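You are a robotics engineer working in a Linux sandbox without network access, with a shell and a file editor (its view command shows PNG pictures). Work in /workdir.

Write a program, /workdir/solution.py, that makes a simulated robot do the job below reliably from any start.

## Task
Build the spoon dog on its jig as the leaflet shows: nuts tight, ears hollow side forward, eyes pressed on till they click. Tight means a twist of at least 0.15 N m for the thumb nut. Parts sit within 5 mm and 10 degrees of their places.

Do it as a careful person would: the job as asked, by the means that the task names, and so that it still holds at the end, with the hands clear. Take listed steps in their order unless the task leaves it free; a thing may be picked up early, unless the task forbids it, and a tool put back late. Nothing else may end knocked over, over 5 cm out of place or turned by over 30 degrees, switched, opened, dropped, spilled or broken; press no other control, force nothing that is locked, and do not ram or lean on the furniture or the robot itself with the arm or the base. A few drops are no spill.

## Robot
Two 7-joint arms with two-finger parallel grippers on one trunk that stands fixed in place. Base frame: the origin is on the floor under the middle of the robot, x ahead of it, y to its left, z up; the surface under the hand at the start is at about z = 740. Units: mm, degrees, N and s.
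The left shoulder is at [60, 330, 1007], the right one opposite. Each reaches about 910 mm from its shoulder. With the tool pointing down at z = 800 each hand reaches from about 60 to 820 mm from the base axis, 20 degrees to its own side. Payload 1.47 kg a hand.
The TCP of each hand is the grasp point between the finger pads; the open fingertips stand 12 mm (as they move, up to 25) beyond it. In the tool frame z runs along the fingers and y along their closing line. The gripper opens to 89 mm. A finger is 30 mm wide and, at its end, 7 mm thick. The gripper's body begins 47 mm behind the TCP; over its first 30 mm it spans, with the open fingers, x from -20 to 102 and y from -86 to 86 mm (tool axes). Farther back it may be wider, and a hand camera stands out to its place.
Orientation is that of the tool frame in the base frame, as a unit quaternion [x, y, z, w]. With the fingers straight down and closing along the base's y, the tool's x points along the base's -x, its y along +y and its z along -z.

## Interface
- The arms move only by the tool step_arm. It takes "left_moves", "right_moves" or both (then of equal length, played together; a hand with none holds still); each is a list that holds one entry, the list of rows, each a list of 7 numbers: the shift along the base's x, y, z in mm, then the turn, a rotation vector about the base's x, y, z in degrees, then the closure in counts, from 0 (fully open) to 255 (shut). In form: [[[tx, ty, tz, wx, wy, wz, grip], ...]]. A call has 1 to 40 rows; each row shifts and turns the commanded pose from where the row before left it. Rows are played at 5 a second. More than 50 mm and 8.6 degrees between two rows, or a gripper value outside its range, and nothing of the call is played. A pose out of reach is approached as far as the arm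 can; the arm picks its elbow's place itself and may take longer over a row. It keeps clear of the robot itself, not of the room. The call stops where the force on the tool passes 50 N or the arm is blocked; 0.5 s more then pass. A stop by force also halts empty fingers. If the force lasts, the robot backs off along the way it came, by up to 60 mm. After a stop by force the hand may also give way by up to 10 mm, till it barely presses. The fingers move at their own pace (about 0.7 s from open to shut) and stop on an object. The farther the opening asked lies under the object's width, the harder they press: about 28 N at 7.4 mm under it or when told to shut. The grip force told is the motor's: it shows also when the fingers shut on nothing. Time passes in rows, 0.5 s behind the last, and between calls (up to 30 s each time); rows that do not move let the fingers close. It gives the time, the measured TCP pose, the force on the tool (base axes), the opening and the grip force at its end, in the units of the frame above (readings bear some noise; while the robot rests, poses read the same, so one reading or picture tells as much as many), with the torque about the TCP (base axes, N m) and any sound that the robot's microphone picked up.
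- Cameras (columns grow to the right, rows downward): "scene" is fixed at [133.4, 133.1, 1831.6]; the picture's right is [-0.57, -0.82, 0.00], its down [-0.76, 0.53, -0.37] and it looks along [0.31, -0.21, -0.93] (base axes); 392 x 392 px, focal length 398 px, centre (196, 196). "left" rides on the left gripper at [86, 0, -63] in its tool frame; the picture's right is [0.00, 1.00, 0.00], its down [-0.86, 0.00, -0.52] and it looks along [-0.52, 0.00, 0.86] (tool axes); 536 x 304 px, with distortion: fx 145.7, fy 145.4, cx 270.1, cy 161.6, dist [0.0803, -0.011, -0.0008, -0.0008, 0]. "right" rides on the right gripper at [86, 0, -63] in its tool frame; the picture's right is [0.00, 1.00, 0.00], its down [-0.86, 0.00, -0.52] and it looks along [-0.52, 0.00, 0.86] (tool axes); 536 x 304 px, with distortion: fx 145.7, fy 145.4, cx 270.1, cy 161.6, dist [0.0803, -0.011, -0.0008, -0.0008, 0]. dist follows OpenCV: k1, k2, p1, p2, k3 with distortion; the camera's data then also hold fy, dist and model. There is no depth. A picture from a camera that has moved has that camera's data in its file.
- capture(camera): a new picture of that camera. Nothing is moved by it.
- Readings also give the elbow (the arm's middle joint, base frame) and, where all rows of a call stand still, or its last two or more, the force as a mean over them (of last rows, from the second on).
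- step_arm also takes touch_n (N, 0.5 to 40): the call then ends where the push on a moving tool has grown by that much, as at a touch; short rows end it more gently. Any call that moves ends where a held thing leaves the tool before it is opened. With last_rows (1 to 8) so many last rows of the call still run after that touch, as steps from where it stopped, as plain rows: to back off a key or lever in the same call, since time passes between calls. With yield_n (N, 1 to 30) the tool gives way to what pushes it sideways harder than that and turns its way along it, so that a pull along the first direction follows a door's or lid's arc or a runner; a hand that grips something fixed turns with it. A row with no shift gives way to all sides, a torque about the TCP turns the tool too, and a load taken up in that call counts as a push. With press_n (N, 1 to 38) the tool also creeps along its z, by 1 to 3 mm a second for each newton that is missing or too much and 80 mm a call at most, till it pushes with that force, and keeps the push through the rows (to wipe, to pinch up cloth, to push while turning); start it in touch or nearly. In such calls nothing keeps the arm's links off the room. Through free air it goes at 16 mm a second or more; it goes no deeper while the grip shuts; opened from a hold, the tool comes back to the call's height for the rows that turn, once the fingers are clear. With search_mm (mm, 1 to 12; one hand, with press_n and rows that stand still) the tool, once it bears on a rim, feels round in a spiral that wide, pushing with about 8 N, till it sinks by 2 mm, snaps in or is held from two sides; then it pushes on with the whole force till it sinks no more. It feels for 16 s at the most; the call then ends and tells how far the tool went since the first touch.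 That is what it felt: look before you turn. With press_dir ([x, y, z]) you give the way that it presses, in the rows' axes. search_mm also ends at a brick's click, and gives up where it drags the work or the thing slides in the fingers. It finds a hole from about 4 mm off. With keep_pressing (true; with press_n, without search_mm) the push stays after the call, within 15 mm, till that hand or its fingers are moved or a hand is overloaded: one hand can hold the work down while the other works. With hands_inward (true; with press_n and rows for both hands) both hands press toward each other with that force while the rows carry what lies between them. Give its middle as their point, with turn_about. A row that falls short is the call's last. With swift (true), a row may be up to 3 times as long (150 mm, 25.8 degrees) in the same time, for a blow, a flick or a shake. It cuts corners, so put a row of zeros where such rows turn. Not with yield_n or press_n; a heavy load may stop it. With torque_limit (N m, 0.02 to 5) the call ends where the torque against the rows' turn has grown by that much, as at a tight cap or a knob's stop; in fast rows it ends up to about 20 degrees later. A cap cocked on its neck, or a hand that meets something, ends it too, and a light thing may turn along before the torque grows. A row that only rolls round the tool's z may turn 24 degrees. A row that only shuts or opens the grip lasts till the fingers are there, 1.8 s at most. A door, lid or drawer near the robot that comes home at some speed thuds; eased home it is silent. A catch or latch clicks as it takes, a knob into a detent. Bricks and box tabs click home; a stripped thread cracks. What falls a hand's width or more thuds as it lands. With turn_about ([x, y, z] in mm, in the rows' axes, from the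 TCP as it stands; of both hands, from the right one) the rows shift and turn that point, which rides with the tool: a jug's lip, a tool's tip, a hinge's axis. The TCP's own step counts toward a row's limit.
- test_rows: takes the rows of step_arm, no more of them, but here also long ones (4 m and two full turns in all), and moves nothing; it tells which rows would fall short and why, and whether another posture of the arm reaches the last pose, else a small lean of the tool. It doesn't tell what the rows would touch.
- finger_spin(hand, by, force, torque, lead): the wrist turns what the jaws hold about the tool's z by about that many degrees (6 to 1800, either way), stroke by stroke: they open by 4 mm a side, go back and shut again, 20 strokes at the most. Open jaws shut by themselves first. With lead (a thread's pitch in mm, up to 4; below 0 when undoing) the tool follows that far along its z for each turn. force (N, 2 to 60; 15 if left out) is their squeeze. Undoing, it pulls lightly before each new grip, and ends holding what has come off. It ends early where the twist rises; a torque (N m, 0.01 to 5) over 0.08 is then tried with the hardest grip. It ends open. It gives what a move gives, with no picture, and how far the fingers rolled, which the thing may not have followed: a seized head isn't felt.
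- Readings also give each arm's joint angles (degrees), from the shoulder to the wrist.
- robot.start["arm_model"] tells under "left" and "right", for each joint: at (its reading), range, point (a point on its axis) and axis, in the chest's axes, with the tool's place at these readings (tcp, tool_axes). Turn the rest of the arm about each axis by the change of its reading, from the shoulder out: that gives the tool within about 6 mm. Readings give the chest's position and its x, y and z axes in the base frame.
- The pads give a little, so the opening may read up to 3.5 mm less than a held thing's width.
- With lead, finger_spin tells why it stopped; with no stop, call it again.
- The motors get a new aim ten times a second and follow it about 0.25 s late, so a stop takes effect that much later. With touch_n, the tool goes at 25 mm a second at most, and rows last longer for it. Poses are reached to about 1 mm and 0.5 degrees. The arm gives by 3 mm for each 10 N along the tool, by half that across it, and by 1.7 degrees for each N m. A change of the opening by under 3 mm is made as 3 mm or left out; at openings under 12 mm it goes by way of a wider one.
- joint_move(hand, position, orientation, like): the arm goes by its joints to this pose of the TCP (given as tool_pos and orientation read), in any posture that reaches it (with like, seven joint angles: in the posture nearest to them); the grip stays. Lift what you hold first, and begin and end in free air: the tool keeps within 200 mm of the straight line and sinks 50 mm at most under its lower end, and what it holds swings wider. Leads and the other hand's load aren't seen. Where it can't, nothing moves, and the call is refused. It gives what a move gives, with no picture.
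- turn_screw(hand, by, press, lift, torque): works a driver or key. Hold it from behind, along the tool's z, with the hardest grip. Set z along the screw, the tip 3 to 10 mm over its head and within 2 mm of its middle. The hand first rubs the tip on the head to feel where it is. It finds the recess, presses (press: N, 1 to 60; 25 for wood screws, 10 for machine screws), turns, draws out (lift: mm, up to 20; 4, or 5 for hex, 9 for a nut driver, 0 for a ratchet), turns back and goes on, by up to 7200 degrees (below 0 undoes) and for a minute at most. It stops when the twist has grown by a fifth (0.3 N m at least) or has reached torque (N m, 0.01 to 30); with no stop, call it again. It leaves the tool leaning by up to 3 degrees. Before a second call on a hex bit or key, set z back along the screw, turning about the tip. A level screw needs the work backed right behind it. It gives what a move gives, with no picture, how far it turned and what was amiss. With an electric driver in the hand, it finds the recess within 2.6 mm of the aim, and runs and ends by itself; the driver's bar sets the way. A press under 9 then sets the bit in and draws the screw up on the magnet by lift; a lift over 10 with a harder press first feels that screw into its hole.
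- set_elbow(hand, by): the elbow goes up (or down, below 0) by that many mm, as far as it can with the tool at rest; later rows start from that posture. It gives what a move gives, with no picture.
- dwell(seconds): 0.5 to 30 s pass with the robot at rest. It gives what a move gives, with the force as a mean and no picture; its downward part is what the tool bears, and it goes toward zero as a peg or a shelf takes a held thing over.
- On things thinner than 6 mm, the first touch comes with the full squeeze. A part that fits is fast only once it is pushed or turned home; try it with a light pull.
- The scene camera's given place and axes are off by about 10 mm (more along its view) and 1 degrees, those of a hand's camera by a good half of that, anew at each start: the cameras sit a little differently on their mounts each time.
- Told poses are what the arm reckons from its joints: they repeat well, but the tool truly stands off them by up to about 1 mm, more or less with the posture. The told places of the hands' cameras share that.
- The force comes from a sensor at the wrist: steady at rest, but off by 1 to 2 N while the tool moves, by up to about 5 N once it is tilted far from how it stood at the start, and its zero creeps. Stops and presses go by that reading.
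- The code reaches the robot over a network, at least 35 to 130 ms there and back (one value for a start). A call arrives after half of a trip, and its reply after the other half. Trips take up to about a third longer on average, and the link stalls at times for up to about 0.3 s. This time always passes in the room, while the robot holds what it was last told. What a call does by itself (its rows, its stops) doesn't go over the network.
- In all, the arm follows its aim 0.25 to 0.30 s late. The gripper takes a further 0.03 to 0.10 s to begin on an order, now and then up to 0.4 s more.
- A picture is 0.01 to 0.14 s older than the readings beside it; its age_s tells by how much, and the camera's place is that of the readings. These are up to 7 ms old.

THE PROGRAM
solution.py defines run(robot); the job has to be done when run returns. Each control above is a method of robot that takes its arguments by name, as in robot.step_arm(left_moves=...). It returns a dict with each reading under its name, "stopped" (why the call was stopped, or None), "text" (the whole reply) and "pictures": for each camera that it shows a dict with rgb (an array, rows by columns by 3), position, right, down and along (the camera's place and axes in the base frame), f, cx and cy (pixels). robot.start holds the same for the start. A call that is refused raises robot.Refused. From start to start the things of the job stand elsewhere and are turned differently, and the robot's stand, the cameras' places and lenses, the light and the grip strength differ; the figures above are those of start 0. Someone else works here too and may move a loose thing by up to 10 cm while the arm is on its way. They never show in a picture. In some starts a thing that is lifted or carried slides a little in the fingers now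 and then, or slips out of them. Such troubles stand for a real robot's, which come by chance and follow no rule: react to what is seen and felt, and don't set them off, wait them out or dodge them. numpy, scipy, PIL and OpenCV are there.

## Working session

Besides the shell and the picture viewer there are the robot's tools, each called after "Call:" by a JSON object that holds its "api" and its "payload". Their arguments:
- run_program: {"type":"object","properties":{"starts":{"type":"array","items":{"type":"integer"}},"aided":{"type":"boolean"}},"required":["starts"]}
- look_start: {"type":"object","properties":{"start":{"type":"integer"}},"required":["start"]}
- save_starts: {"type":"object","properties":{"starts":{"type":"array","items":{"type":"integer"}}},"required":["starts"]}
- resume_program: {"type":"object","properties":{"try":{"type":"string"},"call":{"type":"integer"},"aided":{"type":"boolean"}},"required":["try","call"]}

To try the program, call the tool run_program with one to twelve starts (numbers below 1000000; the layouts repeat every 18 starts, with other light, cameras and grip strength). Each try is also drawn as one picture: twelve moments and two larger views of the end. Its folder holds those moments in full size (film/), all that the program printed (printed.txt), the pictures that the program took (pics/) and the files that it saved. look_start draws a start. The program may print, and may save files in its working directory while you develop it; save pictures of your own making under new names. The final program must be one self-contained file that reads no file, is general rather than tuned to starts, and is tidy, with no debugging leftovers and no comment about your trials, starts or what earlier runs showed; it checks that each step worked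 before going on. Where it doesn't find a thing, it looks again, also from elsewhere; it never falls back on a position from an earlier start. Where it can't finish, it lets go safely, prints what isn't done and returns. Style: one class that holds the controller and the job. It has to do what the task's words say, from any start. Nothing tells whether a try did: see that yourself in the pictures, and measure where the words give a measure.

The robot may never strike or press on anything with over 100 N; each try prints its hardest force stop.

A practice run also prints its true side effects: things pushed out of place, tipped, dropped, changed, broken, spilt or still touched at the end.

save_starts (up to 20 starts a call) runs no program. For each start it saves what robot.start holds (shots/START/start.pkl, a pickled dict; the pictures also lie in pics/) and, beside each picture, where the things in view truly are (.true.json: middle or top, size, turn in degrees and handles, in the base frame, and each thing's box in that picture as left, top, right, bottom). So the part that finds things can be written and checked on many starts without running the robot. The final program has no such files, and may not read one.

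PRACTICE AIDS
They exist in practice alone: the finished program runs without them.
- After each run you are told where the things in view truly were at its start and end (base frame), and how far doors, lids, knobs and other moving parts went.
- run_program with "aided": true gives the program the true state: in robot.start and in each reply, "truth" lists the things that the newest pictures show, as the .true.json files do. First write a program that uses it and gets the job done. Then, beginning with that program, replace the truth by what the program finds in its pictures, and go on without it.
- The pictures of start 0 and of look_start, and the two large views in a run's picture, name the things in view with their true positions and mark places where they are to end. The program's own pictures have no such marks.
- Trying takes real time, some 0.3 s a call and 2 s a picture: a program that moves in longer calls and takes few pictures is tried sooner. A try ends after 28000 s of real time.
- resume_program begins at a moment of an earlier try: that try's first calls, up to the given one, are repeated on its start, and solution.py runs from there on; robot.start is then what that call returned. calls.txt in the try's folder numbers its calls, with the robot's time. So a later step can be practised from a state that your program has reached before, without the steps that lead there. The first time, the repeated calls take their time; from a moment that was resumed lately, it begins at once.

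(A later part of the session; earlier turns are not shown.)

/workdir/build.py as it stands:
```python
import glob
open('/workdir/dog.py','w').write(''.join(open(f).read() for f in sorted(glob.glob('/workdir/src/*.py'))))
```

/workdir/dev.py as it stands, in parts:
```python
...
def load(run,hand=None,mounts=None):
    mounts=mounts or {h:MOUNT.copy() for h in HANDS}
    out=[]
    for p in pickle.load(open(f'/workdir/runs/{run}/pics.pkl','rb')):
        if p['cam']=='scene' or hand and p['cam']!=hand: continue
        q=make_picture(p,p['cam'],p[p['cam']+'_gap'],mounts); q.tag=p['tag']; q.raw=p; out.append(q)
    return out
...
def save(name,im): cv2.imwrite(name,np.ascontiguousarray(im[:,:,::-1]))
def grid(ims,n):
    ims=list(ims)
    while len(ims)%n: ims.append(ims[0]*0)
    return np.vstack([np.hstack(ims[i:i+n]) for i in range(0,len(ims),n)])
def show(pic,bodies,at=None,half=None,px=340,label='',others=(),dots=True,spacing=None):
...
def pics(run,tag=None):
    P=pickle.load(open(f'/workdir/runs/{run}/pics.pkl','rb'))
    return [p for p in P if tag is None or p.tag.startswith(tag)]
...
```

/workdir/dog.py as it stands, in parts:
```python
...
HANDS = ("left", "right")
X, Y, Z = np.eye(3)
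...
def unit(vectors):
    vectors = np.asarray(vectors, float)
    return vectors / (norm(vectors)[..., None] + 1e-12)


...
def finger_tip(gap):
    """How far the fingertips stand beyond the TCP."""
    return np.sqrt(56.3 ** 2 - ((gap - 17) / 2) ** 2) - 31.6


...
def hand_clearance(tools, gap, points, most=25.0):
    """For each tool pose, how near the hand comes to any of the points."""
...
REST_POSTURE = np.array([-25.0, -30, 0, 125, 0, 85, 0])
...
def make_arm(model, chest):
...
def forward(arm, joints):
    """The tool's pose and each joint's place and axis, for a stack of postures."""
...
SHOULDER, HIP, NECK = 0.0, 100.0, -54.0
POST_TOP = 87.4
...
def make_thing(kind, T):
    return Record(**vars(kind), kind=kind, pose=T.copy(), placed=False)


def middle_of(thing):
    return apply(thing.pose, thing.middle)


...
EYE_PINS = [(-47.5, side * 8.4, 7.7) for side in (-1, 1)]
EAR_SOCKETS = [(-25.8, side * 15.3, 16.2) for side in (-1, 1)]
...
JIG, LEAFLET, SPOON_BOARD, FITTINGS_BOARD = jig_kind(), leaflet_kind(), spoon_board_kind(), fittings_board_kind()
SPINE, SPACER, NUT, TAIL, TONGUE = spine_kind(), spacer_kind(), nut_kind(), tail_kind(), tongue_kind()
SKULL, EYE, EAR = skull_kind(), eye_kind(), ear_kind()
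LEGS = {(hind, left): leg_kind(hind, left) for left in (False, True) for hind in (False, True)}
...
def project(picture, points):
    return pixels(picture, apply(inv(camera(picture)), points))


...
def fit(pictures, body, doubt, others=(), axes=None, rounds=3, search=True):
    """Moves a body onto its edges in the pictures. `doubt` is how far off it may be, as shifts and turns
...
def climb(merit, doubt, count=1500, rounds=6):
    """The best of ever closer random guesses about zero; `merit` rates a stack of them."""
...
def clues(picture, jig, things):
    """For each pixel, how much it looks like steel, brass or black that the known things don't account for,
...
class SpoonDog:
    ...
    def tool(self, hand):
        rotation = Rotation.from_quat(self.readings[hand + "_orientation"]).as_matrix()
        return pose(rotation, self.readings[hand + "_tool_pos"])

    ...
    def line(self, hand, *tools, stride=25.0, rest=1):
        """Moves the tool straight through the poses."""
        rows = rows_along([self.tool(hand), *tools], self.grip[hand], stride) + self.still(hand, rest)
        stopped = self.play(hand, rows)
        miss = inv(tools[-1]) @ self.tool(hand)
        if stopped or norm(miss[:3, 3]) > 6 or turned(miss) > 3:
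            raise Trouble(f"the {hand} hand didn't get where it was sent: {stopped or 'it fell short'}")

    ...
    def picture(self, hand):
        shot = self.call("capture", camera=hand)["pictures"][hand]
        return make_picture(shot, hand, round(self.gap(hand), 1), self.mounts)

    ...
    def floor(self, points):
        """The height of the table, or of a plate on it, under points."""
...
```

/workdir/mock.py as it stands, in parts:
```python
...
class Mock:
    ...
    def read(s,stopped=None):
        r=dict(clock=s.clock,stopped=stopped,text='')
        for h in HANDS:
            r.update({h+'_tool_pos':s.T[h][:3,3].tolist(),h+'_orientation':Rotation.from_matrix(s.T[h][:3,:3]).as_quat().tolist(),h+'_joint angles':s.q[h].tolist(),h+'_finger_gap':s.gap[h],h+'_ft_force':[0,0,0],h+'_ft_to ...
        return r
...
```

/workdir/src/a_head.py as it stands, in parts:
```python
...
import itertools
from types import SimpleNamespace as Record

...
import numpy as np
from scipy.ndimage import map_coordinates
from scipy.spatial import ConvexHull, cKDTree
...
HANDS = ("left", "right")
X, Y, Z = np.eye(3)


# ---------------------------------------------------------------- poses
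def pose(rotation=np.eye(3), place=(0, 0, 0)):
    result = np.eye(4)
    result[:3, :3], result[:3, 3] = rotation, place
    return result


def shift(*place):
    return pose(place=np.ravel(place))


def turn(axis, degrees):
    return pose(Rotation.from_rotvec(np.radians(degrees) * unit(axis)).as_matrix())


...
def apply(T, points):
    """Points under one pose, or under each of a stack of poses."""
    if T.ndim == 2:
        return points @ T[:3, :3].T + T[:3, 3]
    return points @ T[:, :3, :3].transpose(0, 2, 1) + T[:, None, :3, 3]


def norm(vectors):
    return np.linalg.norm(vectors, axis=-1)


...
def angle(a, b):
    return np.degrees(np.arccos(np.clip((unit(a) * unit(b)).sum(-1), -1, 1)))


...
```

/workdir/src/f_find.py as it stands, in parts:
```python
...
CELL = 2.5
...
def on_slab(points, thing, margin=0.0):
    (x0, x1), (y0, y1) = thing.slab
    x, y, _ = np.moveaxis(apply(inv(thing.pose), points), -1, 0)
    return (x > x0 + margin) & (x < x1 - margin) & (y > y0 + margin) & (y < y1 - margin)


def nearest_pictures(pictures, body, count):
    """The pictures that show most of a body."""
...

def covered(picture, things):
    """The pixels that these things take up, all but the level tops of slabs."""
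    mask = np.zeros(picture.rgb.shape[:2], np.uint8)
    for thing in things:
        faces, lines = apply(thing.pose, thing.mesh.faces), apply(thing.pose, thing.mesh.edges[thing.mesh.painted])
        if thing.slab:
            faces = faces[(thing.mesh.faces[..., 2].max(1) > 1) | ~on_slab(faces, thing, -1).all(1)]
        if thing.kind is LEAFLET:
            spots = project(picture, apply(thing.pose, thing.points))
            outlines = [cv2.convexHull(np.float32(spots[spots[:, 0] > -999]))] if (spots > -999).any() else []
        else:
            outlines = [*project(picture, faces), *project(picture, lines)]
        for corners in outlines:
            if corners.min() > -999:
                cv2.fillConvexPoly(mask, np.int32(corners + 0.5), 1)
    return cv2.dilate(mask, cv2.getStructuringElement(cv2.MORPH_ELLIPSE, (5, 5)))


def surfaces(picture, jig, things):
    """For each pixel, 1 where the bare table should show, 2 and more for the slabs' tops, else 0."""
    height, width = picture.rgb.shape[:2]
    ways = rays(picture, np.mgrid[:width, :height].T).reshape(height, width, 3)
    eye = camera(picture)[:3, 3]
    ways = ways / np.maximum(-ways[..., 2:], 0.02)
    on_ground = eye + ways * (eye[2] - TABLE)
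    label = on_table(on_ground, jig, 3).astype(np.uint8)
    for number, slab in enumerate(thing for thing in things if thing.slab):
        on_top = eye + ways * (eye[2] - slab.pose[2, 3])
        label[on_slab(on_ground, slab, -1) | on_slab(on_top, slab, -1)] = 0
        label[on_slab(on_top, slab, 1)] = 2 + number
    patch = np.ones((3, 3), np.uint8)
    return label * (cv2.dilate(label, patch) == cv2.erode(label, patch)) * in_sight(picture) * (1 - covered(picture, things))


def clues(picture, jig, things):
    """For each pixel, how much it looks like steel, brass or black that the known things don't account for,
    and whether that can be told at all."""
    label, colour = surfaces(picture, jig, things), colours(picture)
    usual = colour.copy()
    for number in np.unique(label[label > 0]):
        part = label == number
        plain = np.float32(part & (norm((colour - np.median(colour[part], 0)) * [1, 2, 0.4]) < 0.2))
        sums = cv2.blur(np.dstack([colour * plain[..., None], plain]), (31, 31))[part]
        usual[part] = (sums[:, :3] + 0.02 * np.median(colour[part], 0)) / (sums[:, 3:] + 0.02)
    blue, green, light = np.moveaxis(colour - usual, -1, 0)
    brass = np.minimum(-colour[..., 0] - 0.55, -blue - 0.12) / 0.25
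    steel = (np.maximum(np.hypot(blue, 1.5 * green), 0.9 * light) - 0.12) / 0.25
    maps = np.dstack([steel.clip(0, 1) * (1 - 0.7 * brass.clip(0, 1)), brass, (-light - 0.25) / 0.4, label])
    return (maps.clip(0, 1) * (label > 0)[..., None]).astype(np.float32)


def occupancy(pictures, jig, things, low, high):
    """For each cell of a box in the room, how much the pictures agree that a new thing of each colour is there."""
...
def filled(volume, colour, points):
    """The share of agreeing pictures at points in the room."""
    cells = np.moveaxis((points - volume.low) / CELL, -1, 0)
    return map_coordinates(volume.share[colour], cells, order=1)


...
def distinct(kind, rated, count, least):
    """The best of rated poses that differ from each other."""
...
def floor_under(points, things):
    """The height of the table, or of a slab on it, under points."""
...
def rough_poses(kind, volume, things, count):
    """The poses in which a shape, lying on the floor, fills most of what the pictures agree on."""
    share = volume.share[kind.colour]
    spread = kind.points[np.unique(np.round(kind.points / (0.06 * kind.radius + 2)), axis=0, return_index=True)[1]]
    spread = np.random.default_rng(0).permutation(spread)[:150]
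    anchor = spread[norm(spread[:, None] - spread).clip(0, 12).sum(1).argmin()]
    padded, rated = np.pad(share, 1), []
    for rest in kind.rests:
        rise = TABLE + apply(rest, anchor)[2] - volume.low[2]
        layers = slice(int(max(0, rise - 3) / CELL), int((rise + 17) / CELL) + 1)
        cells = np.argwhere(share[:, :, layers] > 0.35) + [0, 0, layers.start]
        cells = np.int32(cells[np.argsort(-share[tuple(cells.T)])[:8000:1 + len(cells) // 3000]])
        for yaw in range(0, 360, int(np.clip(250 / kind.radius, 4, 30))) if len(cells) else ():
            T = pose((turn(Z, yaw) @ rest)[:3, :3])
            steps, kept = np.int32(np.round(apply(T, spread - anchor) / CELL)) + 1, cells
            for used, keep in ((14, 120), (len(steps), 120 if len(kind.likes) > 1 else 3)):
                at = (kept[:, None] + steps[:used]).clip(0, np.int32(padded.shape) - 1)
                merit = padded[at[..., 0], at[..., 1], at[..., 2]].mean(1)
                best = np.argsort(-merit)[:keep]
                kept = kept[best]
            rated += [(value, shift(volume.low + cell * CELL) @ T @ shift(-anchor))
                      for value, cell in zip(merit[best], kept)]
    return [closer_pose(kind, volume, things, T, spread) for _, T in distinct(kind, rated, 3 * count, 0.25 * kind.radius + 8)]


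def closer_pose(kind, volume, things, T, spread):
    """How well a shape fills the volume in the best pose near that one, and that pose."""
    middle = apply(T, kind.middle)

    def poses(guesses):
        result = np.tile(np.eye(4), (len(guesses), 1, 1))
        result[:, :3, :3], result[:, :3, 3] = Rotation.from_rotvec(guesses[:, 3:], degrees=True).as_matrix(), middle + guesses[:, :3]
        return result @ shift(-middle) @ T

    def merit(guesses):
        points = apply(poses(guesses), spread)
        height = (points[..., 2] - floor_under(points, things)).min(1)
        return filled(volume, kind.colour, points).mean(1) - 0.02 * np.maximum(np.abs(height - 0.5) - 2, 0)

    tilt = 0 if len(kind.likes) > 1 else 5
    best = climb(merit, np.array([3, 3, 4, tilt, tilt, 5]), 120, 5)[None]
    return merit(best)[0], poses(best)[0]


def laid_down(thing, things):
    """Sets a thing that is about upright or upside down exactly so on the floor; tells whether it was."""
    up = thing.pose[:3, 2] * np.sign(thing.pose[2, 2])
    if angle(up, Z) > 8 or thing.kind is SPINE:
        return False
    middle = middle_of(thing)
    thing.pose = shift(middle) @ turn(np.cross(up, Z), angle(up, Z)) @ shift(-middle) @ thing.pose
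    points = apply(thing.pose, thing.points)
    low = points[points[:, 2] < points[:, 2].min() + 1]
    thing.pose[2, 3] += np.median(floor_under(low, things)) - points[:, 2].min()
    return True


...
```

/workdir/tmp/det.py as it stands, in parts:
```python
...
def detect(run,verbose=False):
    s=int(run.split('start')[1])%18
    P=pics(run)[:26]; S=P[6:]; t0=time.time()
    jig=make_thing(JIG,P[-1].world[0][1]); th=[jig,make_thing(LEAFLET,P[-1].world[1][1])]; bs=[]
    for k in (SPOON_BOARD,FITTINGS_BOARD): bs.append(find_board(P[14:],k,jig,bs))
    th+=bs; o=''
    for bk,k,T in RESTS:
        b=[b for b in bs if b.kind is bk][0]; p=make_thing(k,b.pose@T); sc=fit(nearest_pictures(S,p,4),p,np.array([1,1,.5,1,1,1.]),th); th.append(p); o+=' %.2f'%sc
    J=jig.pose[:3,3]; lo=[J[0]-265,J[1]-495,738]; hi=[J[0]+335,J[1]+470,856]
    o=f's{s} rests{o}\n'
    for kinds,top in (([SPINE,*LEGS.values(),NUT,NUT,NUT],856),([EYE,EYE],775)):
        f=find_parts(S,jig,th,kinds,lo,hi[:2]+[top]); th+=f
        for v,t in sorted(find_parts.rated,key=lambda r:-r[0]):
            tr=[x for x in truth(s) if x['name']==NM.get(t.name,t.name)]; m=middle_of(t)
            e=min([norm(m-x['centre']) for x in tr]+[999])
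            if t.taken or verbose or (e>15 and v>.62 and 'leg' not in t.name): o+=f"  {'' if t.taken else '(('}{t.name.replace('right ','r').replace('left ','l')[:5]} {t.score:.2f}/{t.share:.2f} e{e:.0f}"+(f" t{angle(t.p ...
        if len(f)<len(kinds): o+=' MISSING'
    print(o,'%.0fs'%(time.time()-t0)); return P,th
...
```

```bash
cd /workdir; python3 - <<'E'
s=open('src/f_find.py').read()
s=s.replace('''    maps = np.dstack([steel.clip(0, 1) * (1 - 0.7 * brass.clip(0, 1)), brass, (-light - 0.25) / 0.4, label])
''','''    black = np.minimum((-light - 0.15) / 0.35, (colour[..., 0] + 0.6) / 0.25)
    maps = np.dstack([steel.clip(0, 1) * (1 - 0.7 * brass.clip(0, 1)), brass, black, label])
''')
s=s.replace("(len(steps), 120 if len(kind.likes) > 1 else 3)","(len(steps), 3)")
s=s.replace('''    return [closer_pose(kind, volume, things, T, spread) for _, T in distinct(kind, rated, 3 * count, 0.25 * kind.radius + 8)]
''','''    rated = [closer_pose(kind, volume, things, T, spread) for _, T in distinct(kind, rated, 3 * count, 0.25 * kind.radius + 4)]
    return [T for share, T in distinct(kind, rated, count, 0.1 * kind.radius + 3) if share > 0.33]
''')
s=s.replace('''    tilt = 0 if len(kind.likes) > 1 else 5
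    best = climb(merit, np.array([3, 3, 4, tilt, tilt, 5]), 120, 5)[None]''','''    best = climb(merit, np.array([3, 3, 4, 5, 5, 5]), 120, 5)[None]''')
a=s.index('def laid_down')
s=s[:a]+'''def set_down(thing, things):
    """Raises or lowers a thing onto the floor."""
    points = apply(thing.pose, thing.points)
    under = points[norm((points - points.mean(0))[:, :2]) < 30]
    lowest = points[points[:, 2] < points[:, 2].min() + 1]
    thing.pose[2, 3] += np.median(floor_under(lowest if len(lowest) > 8 else under, things)) - points[:, 2].min()


def stands(thing):
    """Whether a thing is upright or upside down on a broad base, and so level."""
    return abs(thing.pose[2, 2]) > 0.99 and thing.kind in (NUT, EYE, SPACER, *LEGS.values())


def levelled(T, point):
    """A nearly upright or upside-down pose, made exactly so about one of its points."""
    up, middle = T[:3, 2] * np.sign(T[2, 2]), apply(T, point)
    return shift(middle) @ turn(np.cross(up, Z), angle(up, Z)) @ shift(-middle) @ T


def tried(pictures, kind, T, things):
    """A thing fitted from a rough pose, with the score of that fit."""
    thing = make_thing(kind, T)
    doubt = np.array([2, 2, 2, 4, 4, 3])
    if stands(thing):
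        thing.pose = levelled(T, kind.middle)
        set_down(thing, things)
        doubt = np.array([2, 2, 0.7, 0.3, 0.3, 3])
    elif len(kind.likes) > 1:
        doubt = np.array([2, 2, 1, 6, 6, 10])
    thing.score = fit(nearest_pictures(pictures, thing, 5), thing, doubt, things)
    return thing


def small_things(pictures, kind, volume, things, count):
    """For each spot of a small round kind's colour, the thing of that kind that fits there best."""
    size = kind.radius / CELL
    share = volume.share[kind.colour]
    spots = gaussian_filter(share, 0.4 * size) - gaussian_filter(share, 1.3 * size)
    cells = np.argwhere((spots == maximum_filter(spots, int(3 * size))) & (spots > 0.08))
    result = []
    for place in volume.low + CELL * cells[np.argsort(-spots[tuple(cells.T)])[:count]]:
        best = None
        for rest in kind.rests[:4]:
            for yaw in range(0, 360, 360 if abs(rest[2, 2]) > 0.99 else 30):
                thing = make_thing(kind, turn(Z, yaw) @ rest)
                thing.pose[:3, 3] += place - middle_of(thing)
                set_down(thing, things)
                if norm(middle_of(thing) - place) < 14 and not (best and best.score > 0.58):
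                    thing = tried(pictures, kind, thing.pose, things)
                    thing.score -= 0.05 * (rest is not kind.rests[0])
                    best = thing if not best or thing.score > best.score else best
        result += [best] if best else []
    return result


def find_parts(pictures, jig, things, kinds, low, high):
    """Things of these kinds (one for each time a kind is named) in a box of the room, as far as they are found."""
    volume, found, wanted = occupancy(pictures, jig, things, low, high), [], list(kinds)
    find_parts.rated = []
    for least in (0.45, 0.36):
        rated = []
        for kind in {kind.name: kind for kind in wanted}.values():
            if len(kind.likes) > 1:
                rated += small_things(pictures, kind, volume, things + found, wanted.count(kind) + 2)
            else:
                rated += [tried(pictures, kind, T, things + found) for T in rough_poses(kind, volume, things, 6)]
        for thing in sorted(rated, key=lambda thing: -thing.score):
            points = apply(thing.pose, thing.points)
            taken = [apply(each.pose, each.points) for each in things + found]
            overlap = (cKDTree(np.concatenate(taken)).query(points, distance_upper_bound=3)[0] < 3).mean()
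            thing.taken = False
            if thing.score > least and overlap < 0.25 and thing.kind in wanted:
                wanted.remove(thing.kind)
                found.append(thing)
                thing.taken = True
                near = np.zeros(volume.share.shape[1:], bool)
                near[tuple(np.int32((points - volume.low) / CELL + 0.5).clip(0, np.array(near.shape) - 1).T)] = True
                volume.share[:, maximum_filter(near, 7)] = 0
        find_parts.rated += rated
    return found
'''
open('src/f_find.py','w').write(s)
s=open('src/a_head.py').read()
s=s.replace('from scipy.ndimage import map_coordinates','from scipy.ndimage import gaussian_filter, map_coordinates, maximum_filter')
s=s.replace('from types import SimpleNamespace as Record','from types import SimpleNamespace')
s=s.replace('''X, Y, Z = np.eye(3)
''','''X, Y, Z = np.eye(3)
Record = type("Record", (SimpleNamespace,), {"__eq__": object.__eq__, "__ne__": object.__ne__, "__hash__": object.__hash__})
''')
open('src/a_head.py','w').write(s)
s=open('tmp/det.py').read()
s=s.replace("for v,t in sorted(find_parts.rated,key=lambda r:-r[0]):","for t in sorted(find_parts.rated,key=lambda r:-r.score):").replace("(e>15 and v>.62 and 'leg' not in t.name)","(e>15 and t.score>.28 and 'leg' not in t.name)").replace("{t.score:.2f}/{t.share:.2f}","{t.score:.2f}").replace("rests{o}\\n","")
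open('tmp/det.py','w').write(s)
E
python3 build.py
export OPENBLAS_NUM_THREADS=1 OMP_NUM_THREADS=1
./py tmp/det.py 012_start{0,1,2,3,4} > tmp/o1 2>&1 & ./py tmp/det.py 012_start{5,6,7,9} > tmp/o2 2>&1; wait; cat tmp/o1 tmp/o2
```

```text
s0   lhind 0.68 e2  nut 0.67 e1  nut 0.64 e2  rfron 0.64 e2  nut 0.63 e1  rhind 0.63 e1  lfron 0.62 e1  spine 0.56 e1 t87  eye 0.74 e1  eye 0.67 e208 @[ 282. -262.  747.] 22s
s1   nut 0.79 e1  rfron 0.74 e1  nut 0.73 e0  nut 0.73 e1  lfron 0.71 e1  rhind 0.71 e1  lhind 0.66 e1  spine 0.60 e0 t73  eye 0.84 e0  eye 0.78 e247 @[ 235. -298.  747.]  ((eye 0.45 e390 t87 @[475. 291. 743.] 20s
s2   nut 0.70 e1  nut 0.67 e1  lhind 0.65 e1  nut 0.64 e1  rfron 0.62 e1  rhind 0.61 e2  lfron 0.60 e0  spine 0.56 e1 t70  eye 0.74 e297 @[ 692. -258.  746.]  eye 0.60 e1  ((eye 0.30 e580 t143 @[569. 199. 757.]  ((eye 0.30 e778 t121 @[758. 338. 747.] 20s
s3   nut 0.70 e2  nut 0.70 e2  spine 0.67 e1  lhind 0.67 e2  nut 0.66 e1  rfron 0.66 e2  lfron 0.65 e1  rhind 0.59 e1  eye 0.80 e148 @[ 562. -121.  747.]  eye 0.73 e2  ((eye 0.44 e280 @[621. 200. 758.] 21s
s4   nut 0.71 e1  nut 0.65 e1  rfron 0.62 e1  rhind 0.62 e1  lhind 0.60 e2  spine 0.57 e1 t62  lfron 0.55 e1  nut 0.44 e2 t89  eye 0.72 e225 @[702. -14. 747.]  eye 0.65 e2  ((eye 0.48 e256 @[621. 299. 759.]  ((eye 0.33 e504 t136 @[759. 506. 745.] 24s
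s5   nut 0.75 e1  spine 0.74 e1  nut 0.66 e1  rfron 0.63 e2  lfron 0.62 e1  lhind 0.60 e1  rhind 0.60 e1  nut 0.56 e1 t180  ((spine 0.31 e19 t15 @[554. 129. 789.]  eye 0.72 e66 @[ 375. -115.  747.]  eye 0.67 e1  ((eye 0.29 e271 t117 @[479. 204. 747.] 21s
s6   rfron 0.74 e1  nut 0.71 e1  lhind 0.69 e1  nut 0.69 e1  rhind 0.68 e1  lfron 0.64 e2  nut 0.60 e1 t71  spine 0.53 e1  ((spine 0.28 e16 t13 @[581. 190. 786.]  eye 0.79 e999 @[ 814. -364.  747.]  eye 0.76 e999 @[ 596. -343.  747.]  ((eye 0.36 e999 @[ 388. -137.  747.]  ((eye 0.36 e999 t116 @[434. -59. 742.] 20s
s7   nut 0.76 e0  nut 0.71 e1  nut 0.69 e1  lfron 0.69 e1  lhind 0.68 e1  spine 0.67 e2  rhind 0.67 e1  rfron 0.64 e1  eye 0.68 e410 @[ 293. -264.  745.] MISSING 32s
s9   nut 0.70 e1  lhind 0.70 e3  lfron 0.70 e2  rhind 0.69 e2  nut 0.68 e1  nut 0.64 e1  rfron 0.63 e1  spine 0.55 e1 t53  eye 0.78 e2  eye 0.53 e260 @[ 476. -100.  757.] 24s
```

```bash
cd /workdir; cat > tmp/v4.py <<'E'
from dev import *
KINDS={k.name:k for k in (JIG,LEAFLET,SPOON_BOARD,FITTINGS_BOARD,SPINE,*LEGS.values(),NUT,EYE,SPACER,TAIL,TONGUE,SKULL,EAR)}
ims=[]
for s,at in ((7,(520,78,758)),(9,(476,-100,757))):
    P=pics(f'012_start{s}')[6:]; th=[make_thing(KINDS[n],T) for n,T in pickle.load(open(f'tmp/w_012_start{s}.pkl','rb')) if n!='eye']
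    e=make_thing(EYE,shift(at)@shift(0,0,-6))
    N=nearest_pictures(P,e,6)
    a=[show(p,[],at,30,170,dots=False) for p in N]; b=[]
    for p in N:
        m=clues(p,th[0],th); q=Record(**vars(p)); q.rgb=np.uint8(m[...,:3]*200+55*m[...,3:]); b.append(show(q,[],at,30,170,dots=False))
        print(p.rgb[tuple(np.int32(project(p,np.array([at],float))[0][::-1]))],end='')
    ims+=a+b
save('tmp/a.png',grid(ims,6))
E
./py tmp/v4.py
```

```text
[11 11  9][27 26 23][33 30 30][23 22 21][13  9  8][13 11 11][53 53 54][31 29 27][64 63 62][25 25 24][22 21 19][11  9  9]
```

View /workdir/tmp/a.png

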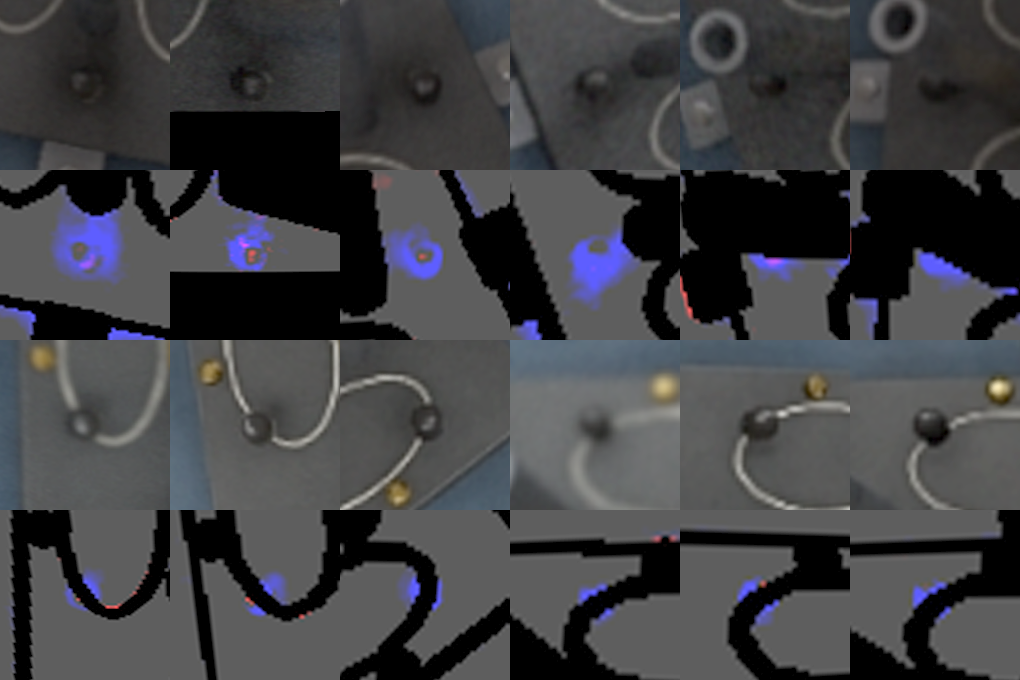

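```bash
cd /workdir; python3 - <<'E'
s=open('src/f_find.py').read()
a=s.index('def covered'); b=s.index('def surfaces')
s=s[:a]+'''def drawn(picture, shapes):
    """The pixels on and close to convex shapes that are given by their corners in the picture."""
    mask = np.zeros(picture.rgb.shape[:2], np.uint8)
    for corners in shapes:
        if corners.min() > -999:
            cv2.fillConvexPoly(mask, np.int32(corners + 0.5), 1)
    return cv2.dilate(mask, cv2.getStructuringElement(cv2.MORPH_ELLIPSE, (5, 5)))


def covered(picture, things):
    """The pixels that these things take up, all but the level tops of slabs."""
    shapes = []
    for thing in things:
        faces = apply(thing.pose, thing.mesh.faces)
        if thing.slab:
            faces = faces[(thing.mesh.faces[..., 2].max(1) > 1) | ~on_slab(faces, thing, -1).all(1)]
        if thing.kind is not LEAFLET:
            shapes += list(project(picture, faces))
        elif ((spots := project(picture, apply(thing.pose, thing.points))) > -999).any():
            shapes.append(cv2.convexHull(np.float32(spots[spots[:, 0] > -999])))
    return drawn(picture, shapes)


'''+s[b:]
s=s.replace('''    black = np.minimum((-light''','''    steel[drawn(picture, project(picture, apply(jig.pose, jig.mesh.edges[jig.mesh.painted]))) > 0] = 0.3
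    black = np.minimum((-light''')
open('src/f_find.py','w').write(s)
E
python3 build.py
cat > tmp/v5.py <<'E'
from dev import *
KINDS={k.name:k for k in (JIG,LEAFLET,SPOON_BOARD,FITTINGS_BOARD,SPINE,*LEGS.values(),NUT,EYE,SPACER,TAIL,TONGUE,SKULL,EAR)}
for s,at in ((7,(520,78,758)),(9,(476,-100,757))):
    P=pics(f'012_start{s}')[6:]; th=[make_thing(KINDS[n],T) for n,T in pickle.load(open(f'tmp/w_012_start{s}.pkl','rb')) if n!='eye']
    J=th[0].pose[:3,3]; lo=[J[0]-265,J[1]-495,738]; hi=[J[0]+335,J[1]+470,775]
    v=occupancy(P,th[0],th,lo,hi); size=EYE.radius/CELL; share=v.share[2]
    spots = gaussian_filter(share, 0.4 * size) - gaussian_filter(share, 1.3 * size)
    cells = np.argwhere((spots == maximum_filter(spots, int(3 * size))) & (spots > 0.05)); cells=cells[np.argsort(-spots[tuple(cells.T)])[:12]]
    for c in cells:
        p=v.low+CELL*c; t=tried(P,EYE,shift(p-[0,0,6]),th); print(p,'%.2f %.2f %.2f'%(spots[tuple(c)],share[tuple(c)],t.score),middle_of(t))
E
./py tmp/v5.py
```

```text
[ 294.4  -264.07  738.  ] 0.52 0.83 0.68 [ 292.85 -263.52  744.82]
[524.4   80.93 748.  ] 0.38 0.88 0.16 [525.09  79.21 757.81]
[449.4  180.93 743.  ] 0.35 0.70 0.18 [452.75 178.73 746.32]
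[519.4  113.43 748.  ] 0.32 0.66 0.24 [524.18 115.12 757.76]
[536.9   50.93 743.  ] 0.32 0.61 0.21 [536.98  51.27 746.75]
[526.9  190.93 753.  ] 0.31 0.56 0.07 [525.62 191.57 757.97]
[369.4  180.93 738.  ] 0.30 0.56 0.15 [370.38 182.21 746.41]
[441.9  163.43 773.  ] 0.30 0.74 0.18 [440.08 166.11 746.9 ]
[501.9   50.93 740.5 ] 0.29 0.60 0.21 [501.37  51.13 745.63]
[ 301.9  -254.07  773.  ] 0.29 0.53 0.16 [ 302.47 -251.96  746.58]
[389.4   53.43 745.5 ] 0.25 0.41 0.08 [392.44  54.64 746.21]
[589.4  125.93 738.  ] 0.25 0.64 0.10 [587.23 126.05 746.65]
[ 277.28 -267.62  740.5 ] 0.51 0.86 0.78 [ 275.21 -266.63  746.4 ]
[ 477.28 -100.12  753.  ] 0.47 0.68 0.53 [ 475.78 -100.41  757.49]
[499.78  32.38 750.5 ] 0.38 0.75 0.39 [504.26  33.03 758.53]
[519.78  59.88 755.5 ] 0.37 0.67 0.09 [520.09  58.23 757.96]
[589.78  32.38 738.  ] 0.37 0.80 0.15 [585.93  35.46 746.47]
[582.28 429.88 738.  ] 0.35 0.69 0.18 [576.69 431.24 746.75]
[337.28 -50.12 743.  ] 0.33 0.58 0.32 [336.46 -50.34 745.27]
[ 432.28 -267.62  743.  ] 0.33 0.79 0.13 [ 430.33 -265.73  746.94]
[ 532.28 -130.12  750.5 ] 0.32 0.70 0.11 [ 532.35 -127.27  758.34]
[449.78  34.88 738.  ] 0.32 0.60 0.16 [452.39  35.79 746.49]
[ 434.78 -332.62  738.  ] 0.32 0.59 0.15 [ 431.71 -335.54  747.1 ]
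[589.78 -47.62 743.  ] 0.30 0.75 0.07 [589.38 -49.65 746.39]
```

```bash
cd /workdir; python3 - <<'E'
s=open('src/f_find.py').read()
a=s.index('def small_things'); b=s.index('def find_parts')
s=s[:a]+'''def small_things(pictures, kind, volume, things, count):
    """For each spot of a small round kind's colour, the thing of that kind that fits there best."""
    size = kind.radius / CELL
    places = volume.low + CELL * np.moveaxis(np.mgrid[:volume.share.shape[1], :volume.share.shape[2], :1][..., 0], 0, -1)
    places[..., 2] = floor_under(places, things) + 1.3 * kind.middle[2]
    share = filled(volume, kind.colour, places)
    spots = gaussian_filter(share, 0.4 * size) - gaussian_filter(share, 1.5 * size)
    peaks = (spots == maximum_filter(spots, int(3 * size))) & (spots > 0.08)
    places = places[peaks][np.argsort(-spots[peaks])[:count + 6]]

    def best_at(place, rests):
        fitted = []
        for rest in rests:
            for yaw in range(0, 360, 360 if abs(rest[2, 2]) > 0.99 else 30):
                thing = make_thing(kind, turn(Z, yaw) @ rest)
                thing.pose[:3, 3] += place - middle_of(thing)
                set_down(thing, things)
                fitted.append(tried(pictures, kind, thing.pose, things))
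        return max(fitted, key=lambda thing: thing.score)

    result = [best_at(place, kind.rests[:1]) for place in places]
    if sum(thing.score > 0.58 for thing in result) < count:
        for place, upright in list(zip(places, result))[:count + 1]:
            if upright.score <= 0.58:
                result.append(best_at(place, kind.rests[1:4]))
                result[-1].score -= 0.05
    return result


'''+s[b:]
s=s.replace("wanted.count(kind) + 2)","wanted.count(kind))").replace("doubt = np.array([2, 2, 0.7, 0.3, 0.3, 3])","doubt = np.array([2.5, 2.5, 0.7, 0.3, 0.3, 3])")
open('src/f_find.py','w').write(s)
E
python3 build.py
export OPENBLAS_NUM_THREADS=1 OMP_NUM_THREADS=1
./py tmp/det.py 012_start{0,1,2,3,4} > tmp/o1 2>&1 & ./py tmp/det.py 012_start{5,6,7,9} > tmp/o2 2>&1; wait; cat tmp/o1 tmp/o2
```

```text
s0   lhind 0.68 e2  nut 0.67 e1  rhind 0.65 e1  rfron 0.65 e2  nut 0.64 e2  nut 0.63 e1  lfron 0.62 e1  spine 0.56 e1 t87  eye 0.74 e1  eye 0.67 e208 @[ 282. -262.  747.]  ((eye 0.29 e212 @[ 609. -175.  747.] 18s
s1   nut 0.79 e1  rfron 0.73 e1  nut 0.73 e0  nut 0.72 e1  lfron 0.72 e1  rhind 0.71 e1  lhind 0.66 e1  spine 0.59 e0 t73  eye 0.84 e0  eye 0.76 e247 @[ 235. -298.  746.] 17s
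s2   nut 0.70 e1  nut 0.67 e1  lhind 0.65 e1  nut 0.64 e0  rfron 0.62 e1  rhind 0.61 e2  lfron 0.60 e0  spine 0.55 e1 t70  eye 0.74 e297 @[ 692. -258.  746.]  eye 0.60 e1 17s
s3   nut 0.70 e2  nut 0.70 e2  lhind 0.67 e2  spine 0.67 e1  nut 0.66 e1  rfron 0.66 e2  lfron 0.65 e1  rhind 0.59 e1  ((spine 0.28 e23 t19 @[591.  69. 795.]  eye 0.80 e148 @[ 562. -121.  747.]  eye 0.73 e2 19s
s4   nut 0.71 e1  nut 0.65 e1  rfron 0.62 e1  rhind 0.62 e1  lhind 0.60 e2  spine 0.57 e1 t62  lfron 0.55 e1  nut 0.44 e2 t89  eye 0.72 e225 @[702. -14. 747.]  eye 0.65 e2 25s
s5   nut 0.75 e1  spine 0.74 e1  nut 0.66 e1  rfron 0.63 e2  lfron 0.62 e1  lhind 0.60 e1  rhind 0.60 e1  nut 0.56 e1 t180  ((spine 0.30 e19 t27 @[566. 143. 786.]  eye 0.73 e66 @[ 375. -115.  746.]  eye 0.66 e1 18s
s6   rfron 0.74 e1  nut 0.71 e1  lhind 0.69 e1  nut 0.69 e1  rhind 0.68 e1  lfron 0.64 e2  nut 0.60 e1 t71  spine 0.56 e1  ((spine 0.29 e17 t13 @[573. 199. 788.]  eye 0.79 e999 @[ 814. -364.  747.]  eye 0.76 e999 @[ 596. -343.  747.] 21s
s7   nut 0.76 e0  nut 0.71 e1  nut 0.69 e1  lfron 0.69 e1  lhind 0.68 e1  spine 0.67 e2  rhind 0.67 e1  rfron 0.64 e1  ((spine 0.29 e21 t45 @[454. 152. 779.]  eye 0.68 e410 @[ 293. -263.  745.] MISSING 31s
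s9   lhind 0.70 e3  lfron 0.70 e2  nut 0.69 e1  rhind 0.69 e2  nut 0.68 e1  nut 0.64 e1  rfron 0.63 e1  spine 0.55 e1 t54  eye 0.78 e2  eye 0.53 e260 @[ 476. -100.  757.]  ((eye 0.43 e260 t151 @[ 476. -101.  756.]  ((eye 0.37 e370 @[497.  31. 758.]  ((eye 0.32 e223 @[336. -50. 745.]  ((eye 0.30 e404 t86 @[522.  54. 758.] 24s
```

```bash
cd /workdir; cat > tmp/v5.py <<'E'
from dev import *
KINDS={k.name:k for k in (JIG,LEAFLET,SPOON_BOARD,FITTINGS_BOARD,SPINE,*LEGS.values(),NUT,EYE,SPACER,TAIL,TONGUE,SKULL,EAR)}
s=7
P=pics(f'012_start{s}')[6:]; th=[make_thing(KINDS[n],T) for n,T in pickle.load(open(f'tmp/w_012_start{s}.pkl','rb')) if n!='eye']
J=th[0].pose[:3,3]; lo=[J[0]-265,J[1]-495,738]; hi=[J[0]+335,J[1]+470,775]
v=occupancy(P,th[0],th,lo,hi)
for t in small_things(P,EYE,v,th,1): print(round(t.score,2),middle_of(t))
t=tried(P,EYE,shift(520,78,752),th); print(t.score,middle_of(t))
N=nearest_pictures(P,t,5); print([round(p.grain,1) for p in N])
for p in N: print(fit([p],make_thing(EYE,t.pose),np.array([.5,.5,.5,.1,.1,.1]),th))
save('tmp/a.png',grid([show(p,[t],middle_of(t),20,200,others=th,spacing=1) for p in N],5))
E
./py tmp/v5.py
```

```text
0.68 [ 292.91 -263.45  744.84]
0.11 [524.01  88.28 758.04]
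0.16 [528.19 186.49 757.8 ]
0.2 [441.69 177.81 746.97]
0.33 [519.48  77.87 757.32]
0.18 [377.18 180.8  747.05]
0.22 [536.9   51.32 746.7 ]
0.3236716869333448 [519.06  77.85 757.1 ]
[0.9, 1.5, 0.8, 1.4, 1.4]
0.12251681670377362
0.23503372266281888
0.31936894992771064
0.1855299730372251
0.2779665733916169
```

```bash
cd /workdir
cat > src/g_grasp.py <<'E'


# ---------------------------------------------------------------- grasps and the leaflet's steps

def opening(width):
    """The gap with which the fingers come to a thing and leave it."""
    return round(max(width + 8, 14))


def thinned(points, spacing):
    cells = np.int64(np.floor(points / spacing)) @ [1 << 40, 1 << 20, 1]
    return points[np.unique(cells, return_index=True)[1]]


def around(points, place):
    """The points near a place, the sparser the farther off they are."""
    far = norm(points - place)
    return np.concatenate([points[far < 45], thinned(points[(far >= 45) & (far < 90)], 5.0),
                           thinned(points[(far >= 90) & (far < 420)], 11.0)])


def grasps_at(site, flips):
    """Tool poses that put the pads on a grip site, and how poor a hold each gives."""
    centre, tools, costs = site.line.mean(0), [], []
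    level = X if abs(site.closing[2]) > 0.99 else unit(np.cross(site.closing, Z))
    for closing, degrees in itertools.product((site.closing, -site.closing)[:flips], range(0, 360, 15)):
        way = turn(closing, degrees)[:3, :3] @ level
        axes = np.column_stack([np.cross(closing, way), closing, way])
        x, _, z = ((site.line - centre) @ axes).T
        tips = np.unique(np.round(z.max() * np.array([0.3, 0.7, 1, 1, 1, 1]) + [0, 0, 0.5, 3, 6, 12]))
        for tip, side in itertools.product(tips, (0, -7, 7, -11.5, 11.5, -17, 17)):
            inset = np.minimum(15 - np.abs(x - side), tip - z)
            if (inset > 0.3).mean() > 0.45:
                tools.append(pose(axes, centre) @ shift(side, 0, tip - finger_tip(site.width)))
                costs.append(site.cost + 3 * (inset <= 0.3).mean() + (side / 16) ** 2 + tip / 30
                             + (max(0, 5 - inset[inset > 0.3].mean()) / 2.5) ** 2)
    return np.array(tools), np.array(costs)


@functools.lru_cache(maxsize=None)
def grasps_of(kind):
    """All grasps of a kind, in its own axes, in which nothing but the pads touches it."""
    parts = []
    for site in kind.grips:
        tools, cost = grasps_at(site, 1 if len(kind.likes) > 1 else 2)
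        points = around(kind.points, site.line.mean(0))
        clear = hand_clearance(tools, site.width + 4, points, 2.0)
        tools, cost = tools[clear > 0.9], (cost + 1.5 * (2 - clear))[clear > 0.9]
        free = np.min([hand_clearance(tools @ shift(0, 0, -back), opening(site.width), points, 2.0)
                       for back in (0, 12, 26)], 0) > 1.5
        parts.append((tools[free], cost[free], np.full(free.sum(), site.width),
                      np.tile(site.line.mean(0), (free.sum(), 1))))
    return Record(**dict(zip(("tool", "cost", "width", "centre"), map(np.concatenate, zip(*parts)))))


def along_axis(grasps):
    """Which grasps hold a nut by its knurl so that the wrist's roll turns it."""
    return (grasps.tool[:, 2, 2] < -0.997) & (norm(grasps.centre[:, :2] - apply(grasps.tool, 22 * Z[None])[:, 0, :2]) < 3) \
        & (grasps.width > 20)


def make_step(name, kind, support, seat, entry, finish="rest"):
    """A part's seat on its support, and how far it goes from where the two first overlap."""
    return Record(name=name, kind=kind, support=support, seat=shift(seat), entry=entry, finish=finish, thing=None)


def leaflet_steps():
    studs = (("shoulder", SHOULDER), ("hip", HIP))
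    steps = [make_step("spine", SPINE, JIG, (0, 0, POST_TOP), 10.0)]
    steps += [make_step(kind.name, kind, SPINE, (HIP if hind else SHOULDER, 0, -POST_TOP), 22.5 if left else 30.5)
              for (hind, left), kind in LEGS.items()]
    steps += [make_step(f"{name} spacer", SPACER, SPINE, (x, 0, 22.4), 14.6) for name, x in studs]
    steps += [make_step(f"{name} nut", NUT, SPINE, (x, 0, 28.4), 8.6, "screw") for name, x in studs]
    steps += [make_step("tail", TAIL, SPINE, (122, 0, 5.7), 12.0),
              make_step("tongue", TONGUE, SPINE, (NECK, 0, 42), 25.2),
              make_step("skull", SKULL, SPINE, (NECK, 0, 48.8), 18.4),
              make_step("neck nut", NUT, SPINE, (NECK, 0, 56.9), 10.3, "screw")]
    steps += [make_step(f"{side} eye", EYE, SKULL, pin, 4.5, "click") for side, pin in zip(HANDS, EYE_PINS)]
    steps += [make_step(f"{side} ear", EAR, SKULL, (x, y, z - 12), 12.0) for side, (x, y, z) in zip(HANDS, EAR_SOCKETS)]
    return steps
E
python3 build.py; cat > tmp/v6.py <<'E'
from dev import *
for k in (SPINE,*list(LEGS.values())[:2],NUT,EYE,SPACER,TAIL,TONGUE,SKULL,EAR):
    t=time.time(); g=grasps_of(k); i=np.argsort(g.cost+(angle(g.tool[:,:3,2],-Z)/40)**2)[0]
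    print(k.name,len(g.cost),'%.1fs'%(time.time()-t),'best',g.cost[i].round(2),g.width[i],'tip',apply(g.tool[i],finger_tip(g.width[i])*Z),g.tool[i][:3,2],along_axis(g).sum())
import pickle
st=pickle.load(open('shots/0/start.pkl','rb')); a=make_arm(st['arm_model']['left'],st['chest position']); print(a.point[:3],a.limits)
print(forward(a,REST_POSTURE[None])[0][0])
E
./py tmp/v6.py
```

```text
spine 3513 3.5s best 1.09 8.8 tip [50.   0.  -4.8] [-0.  0. -1.] 8
right front leg 3627 1.4s best 0.2 15.7 tip [ 0.  0. 92.] [ 0.  0. -1.] 0
right hind leg 2502 1.3s best 0.2 15.7 tip [ 0. -0. 92.] [ 0. -0. -1.] 0
nut 657 0.4s best 0.31 23.0 tip [ 0.   -0.    6.25] [ 0. -0. -1.] 6
eye 635 0.2s best 0.2 11.6 tip [ 0.   -0.   -1.75] [ 0. -0. -1.] 0
spacer 615 0.2s best 0.26 18.0 tip [ 0. -0. -2.] [ 0. -0. -1.] 0
tail 2180 1.0s best 0.9 2.6 tip [24.2 -0.  65. ] [ 0. -0. -1.] 0
tongue 2815 1.4s best 0.17 12.7 tip [-0.   0.  -1.5] [-0.  0. -1.] 0
skull 1252 1.5s best 0.36 12.7 tip [ 7.75  0.   -1.  ] [ 0.  0. -1.] 8
ear 2794 1.4s best 0.27 7.0 tip [ 1.9 -0.  30. ] [ 0. -0. -1.] 10
[[  60.1  330.  1007.2]
 [  60.1  330.  1007.2]
 [  32.1  351.2 1298.1]] [[-175. -116. -175.   -3. -175.  -95. -175.]
 [ 175.  118.  175.  181.  175.  178.  175.]]
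[[   0.91    0.42   -0.    352.75]
 [   0.42   -0.91    0.    466.43]
 [  -0.     -0.     -1.   1087.75]
 [   0.      0.      0.      1.  ]]
```

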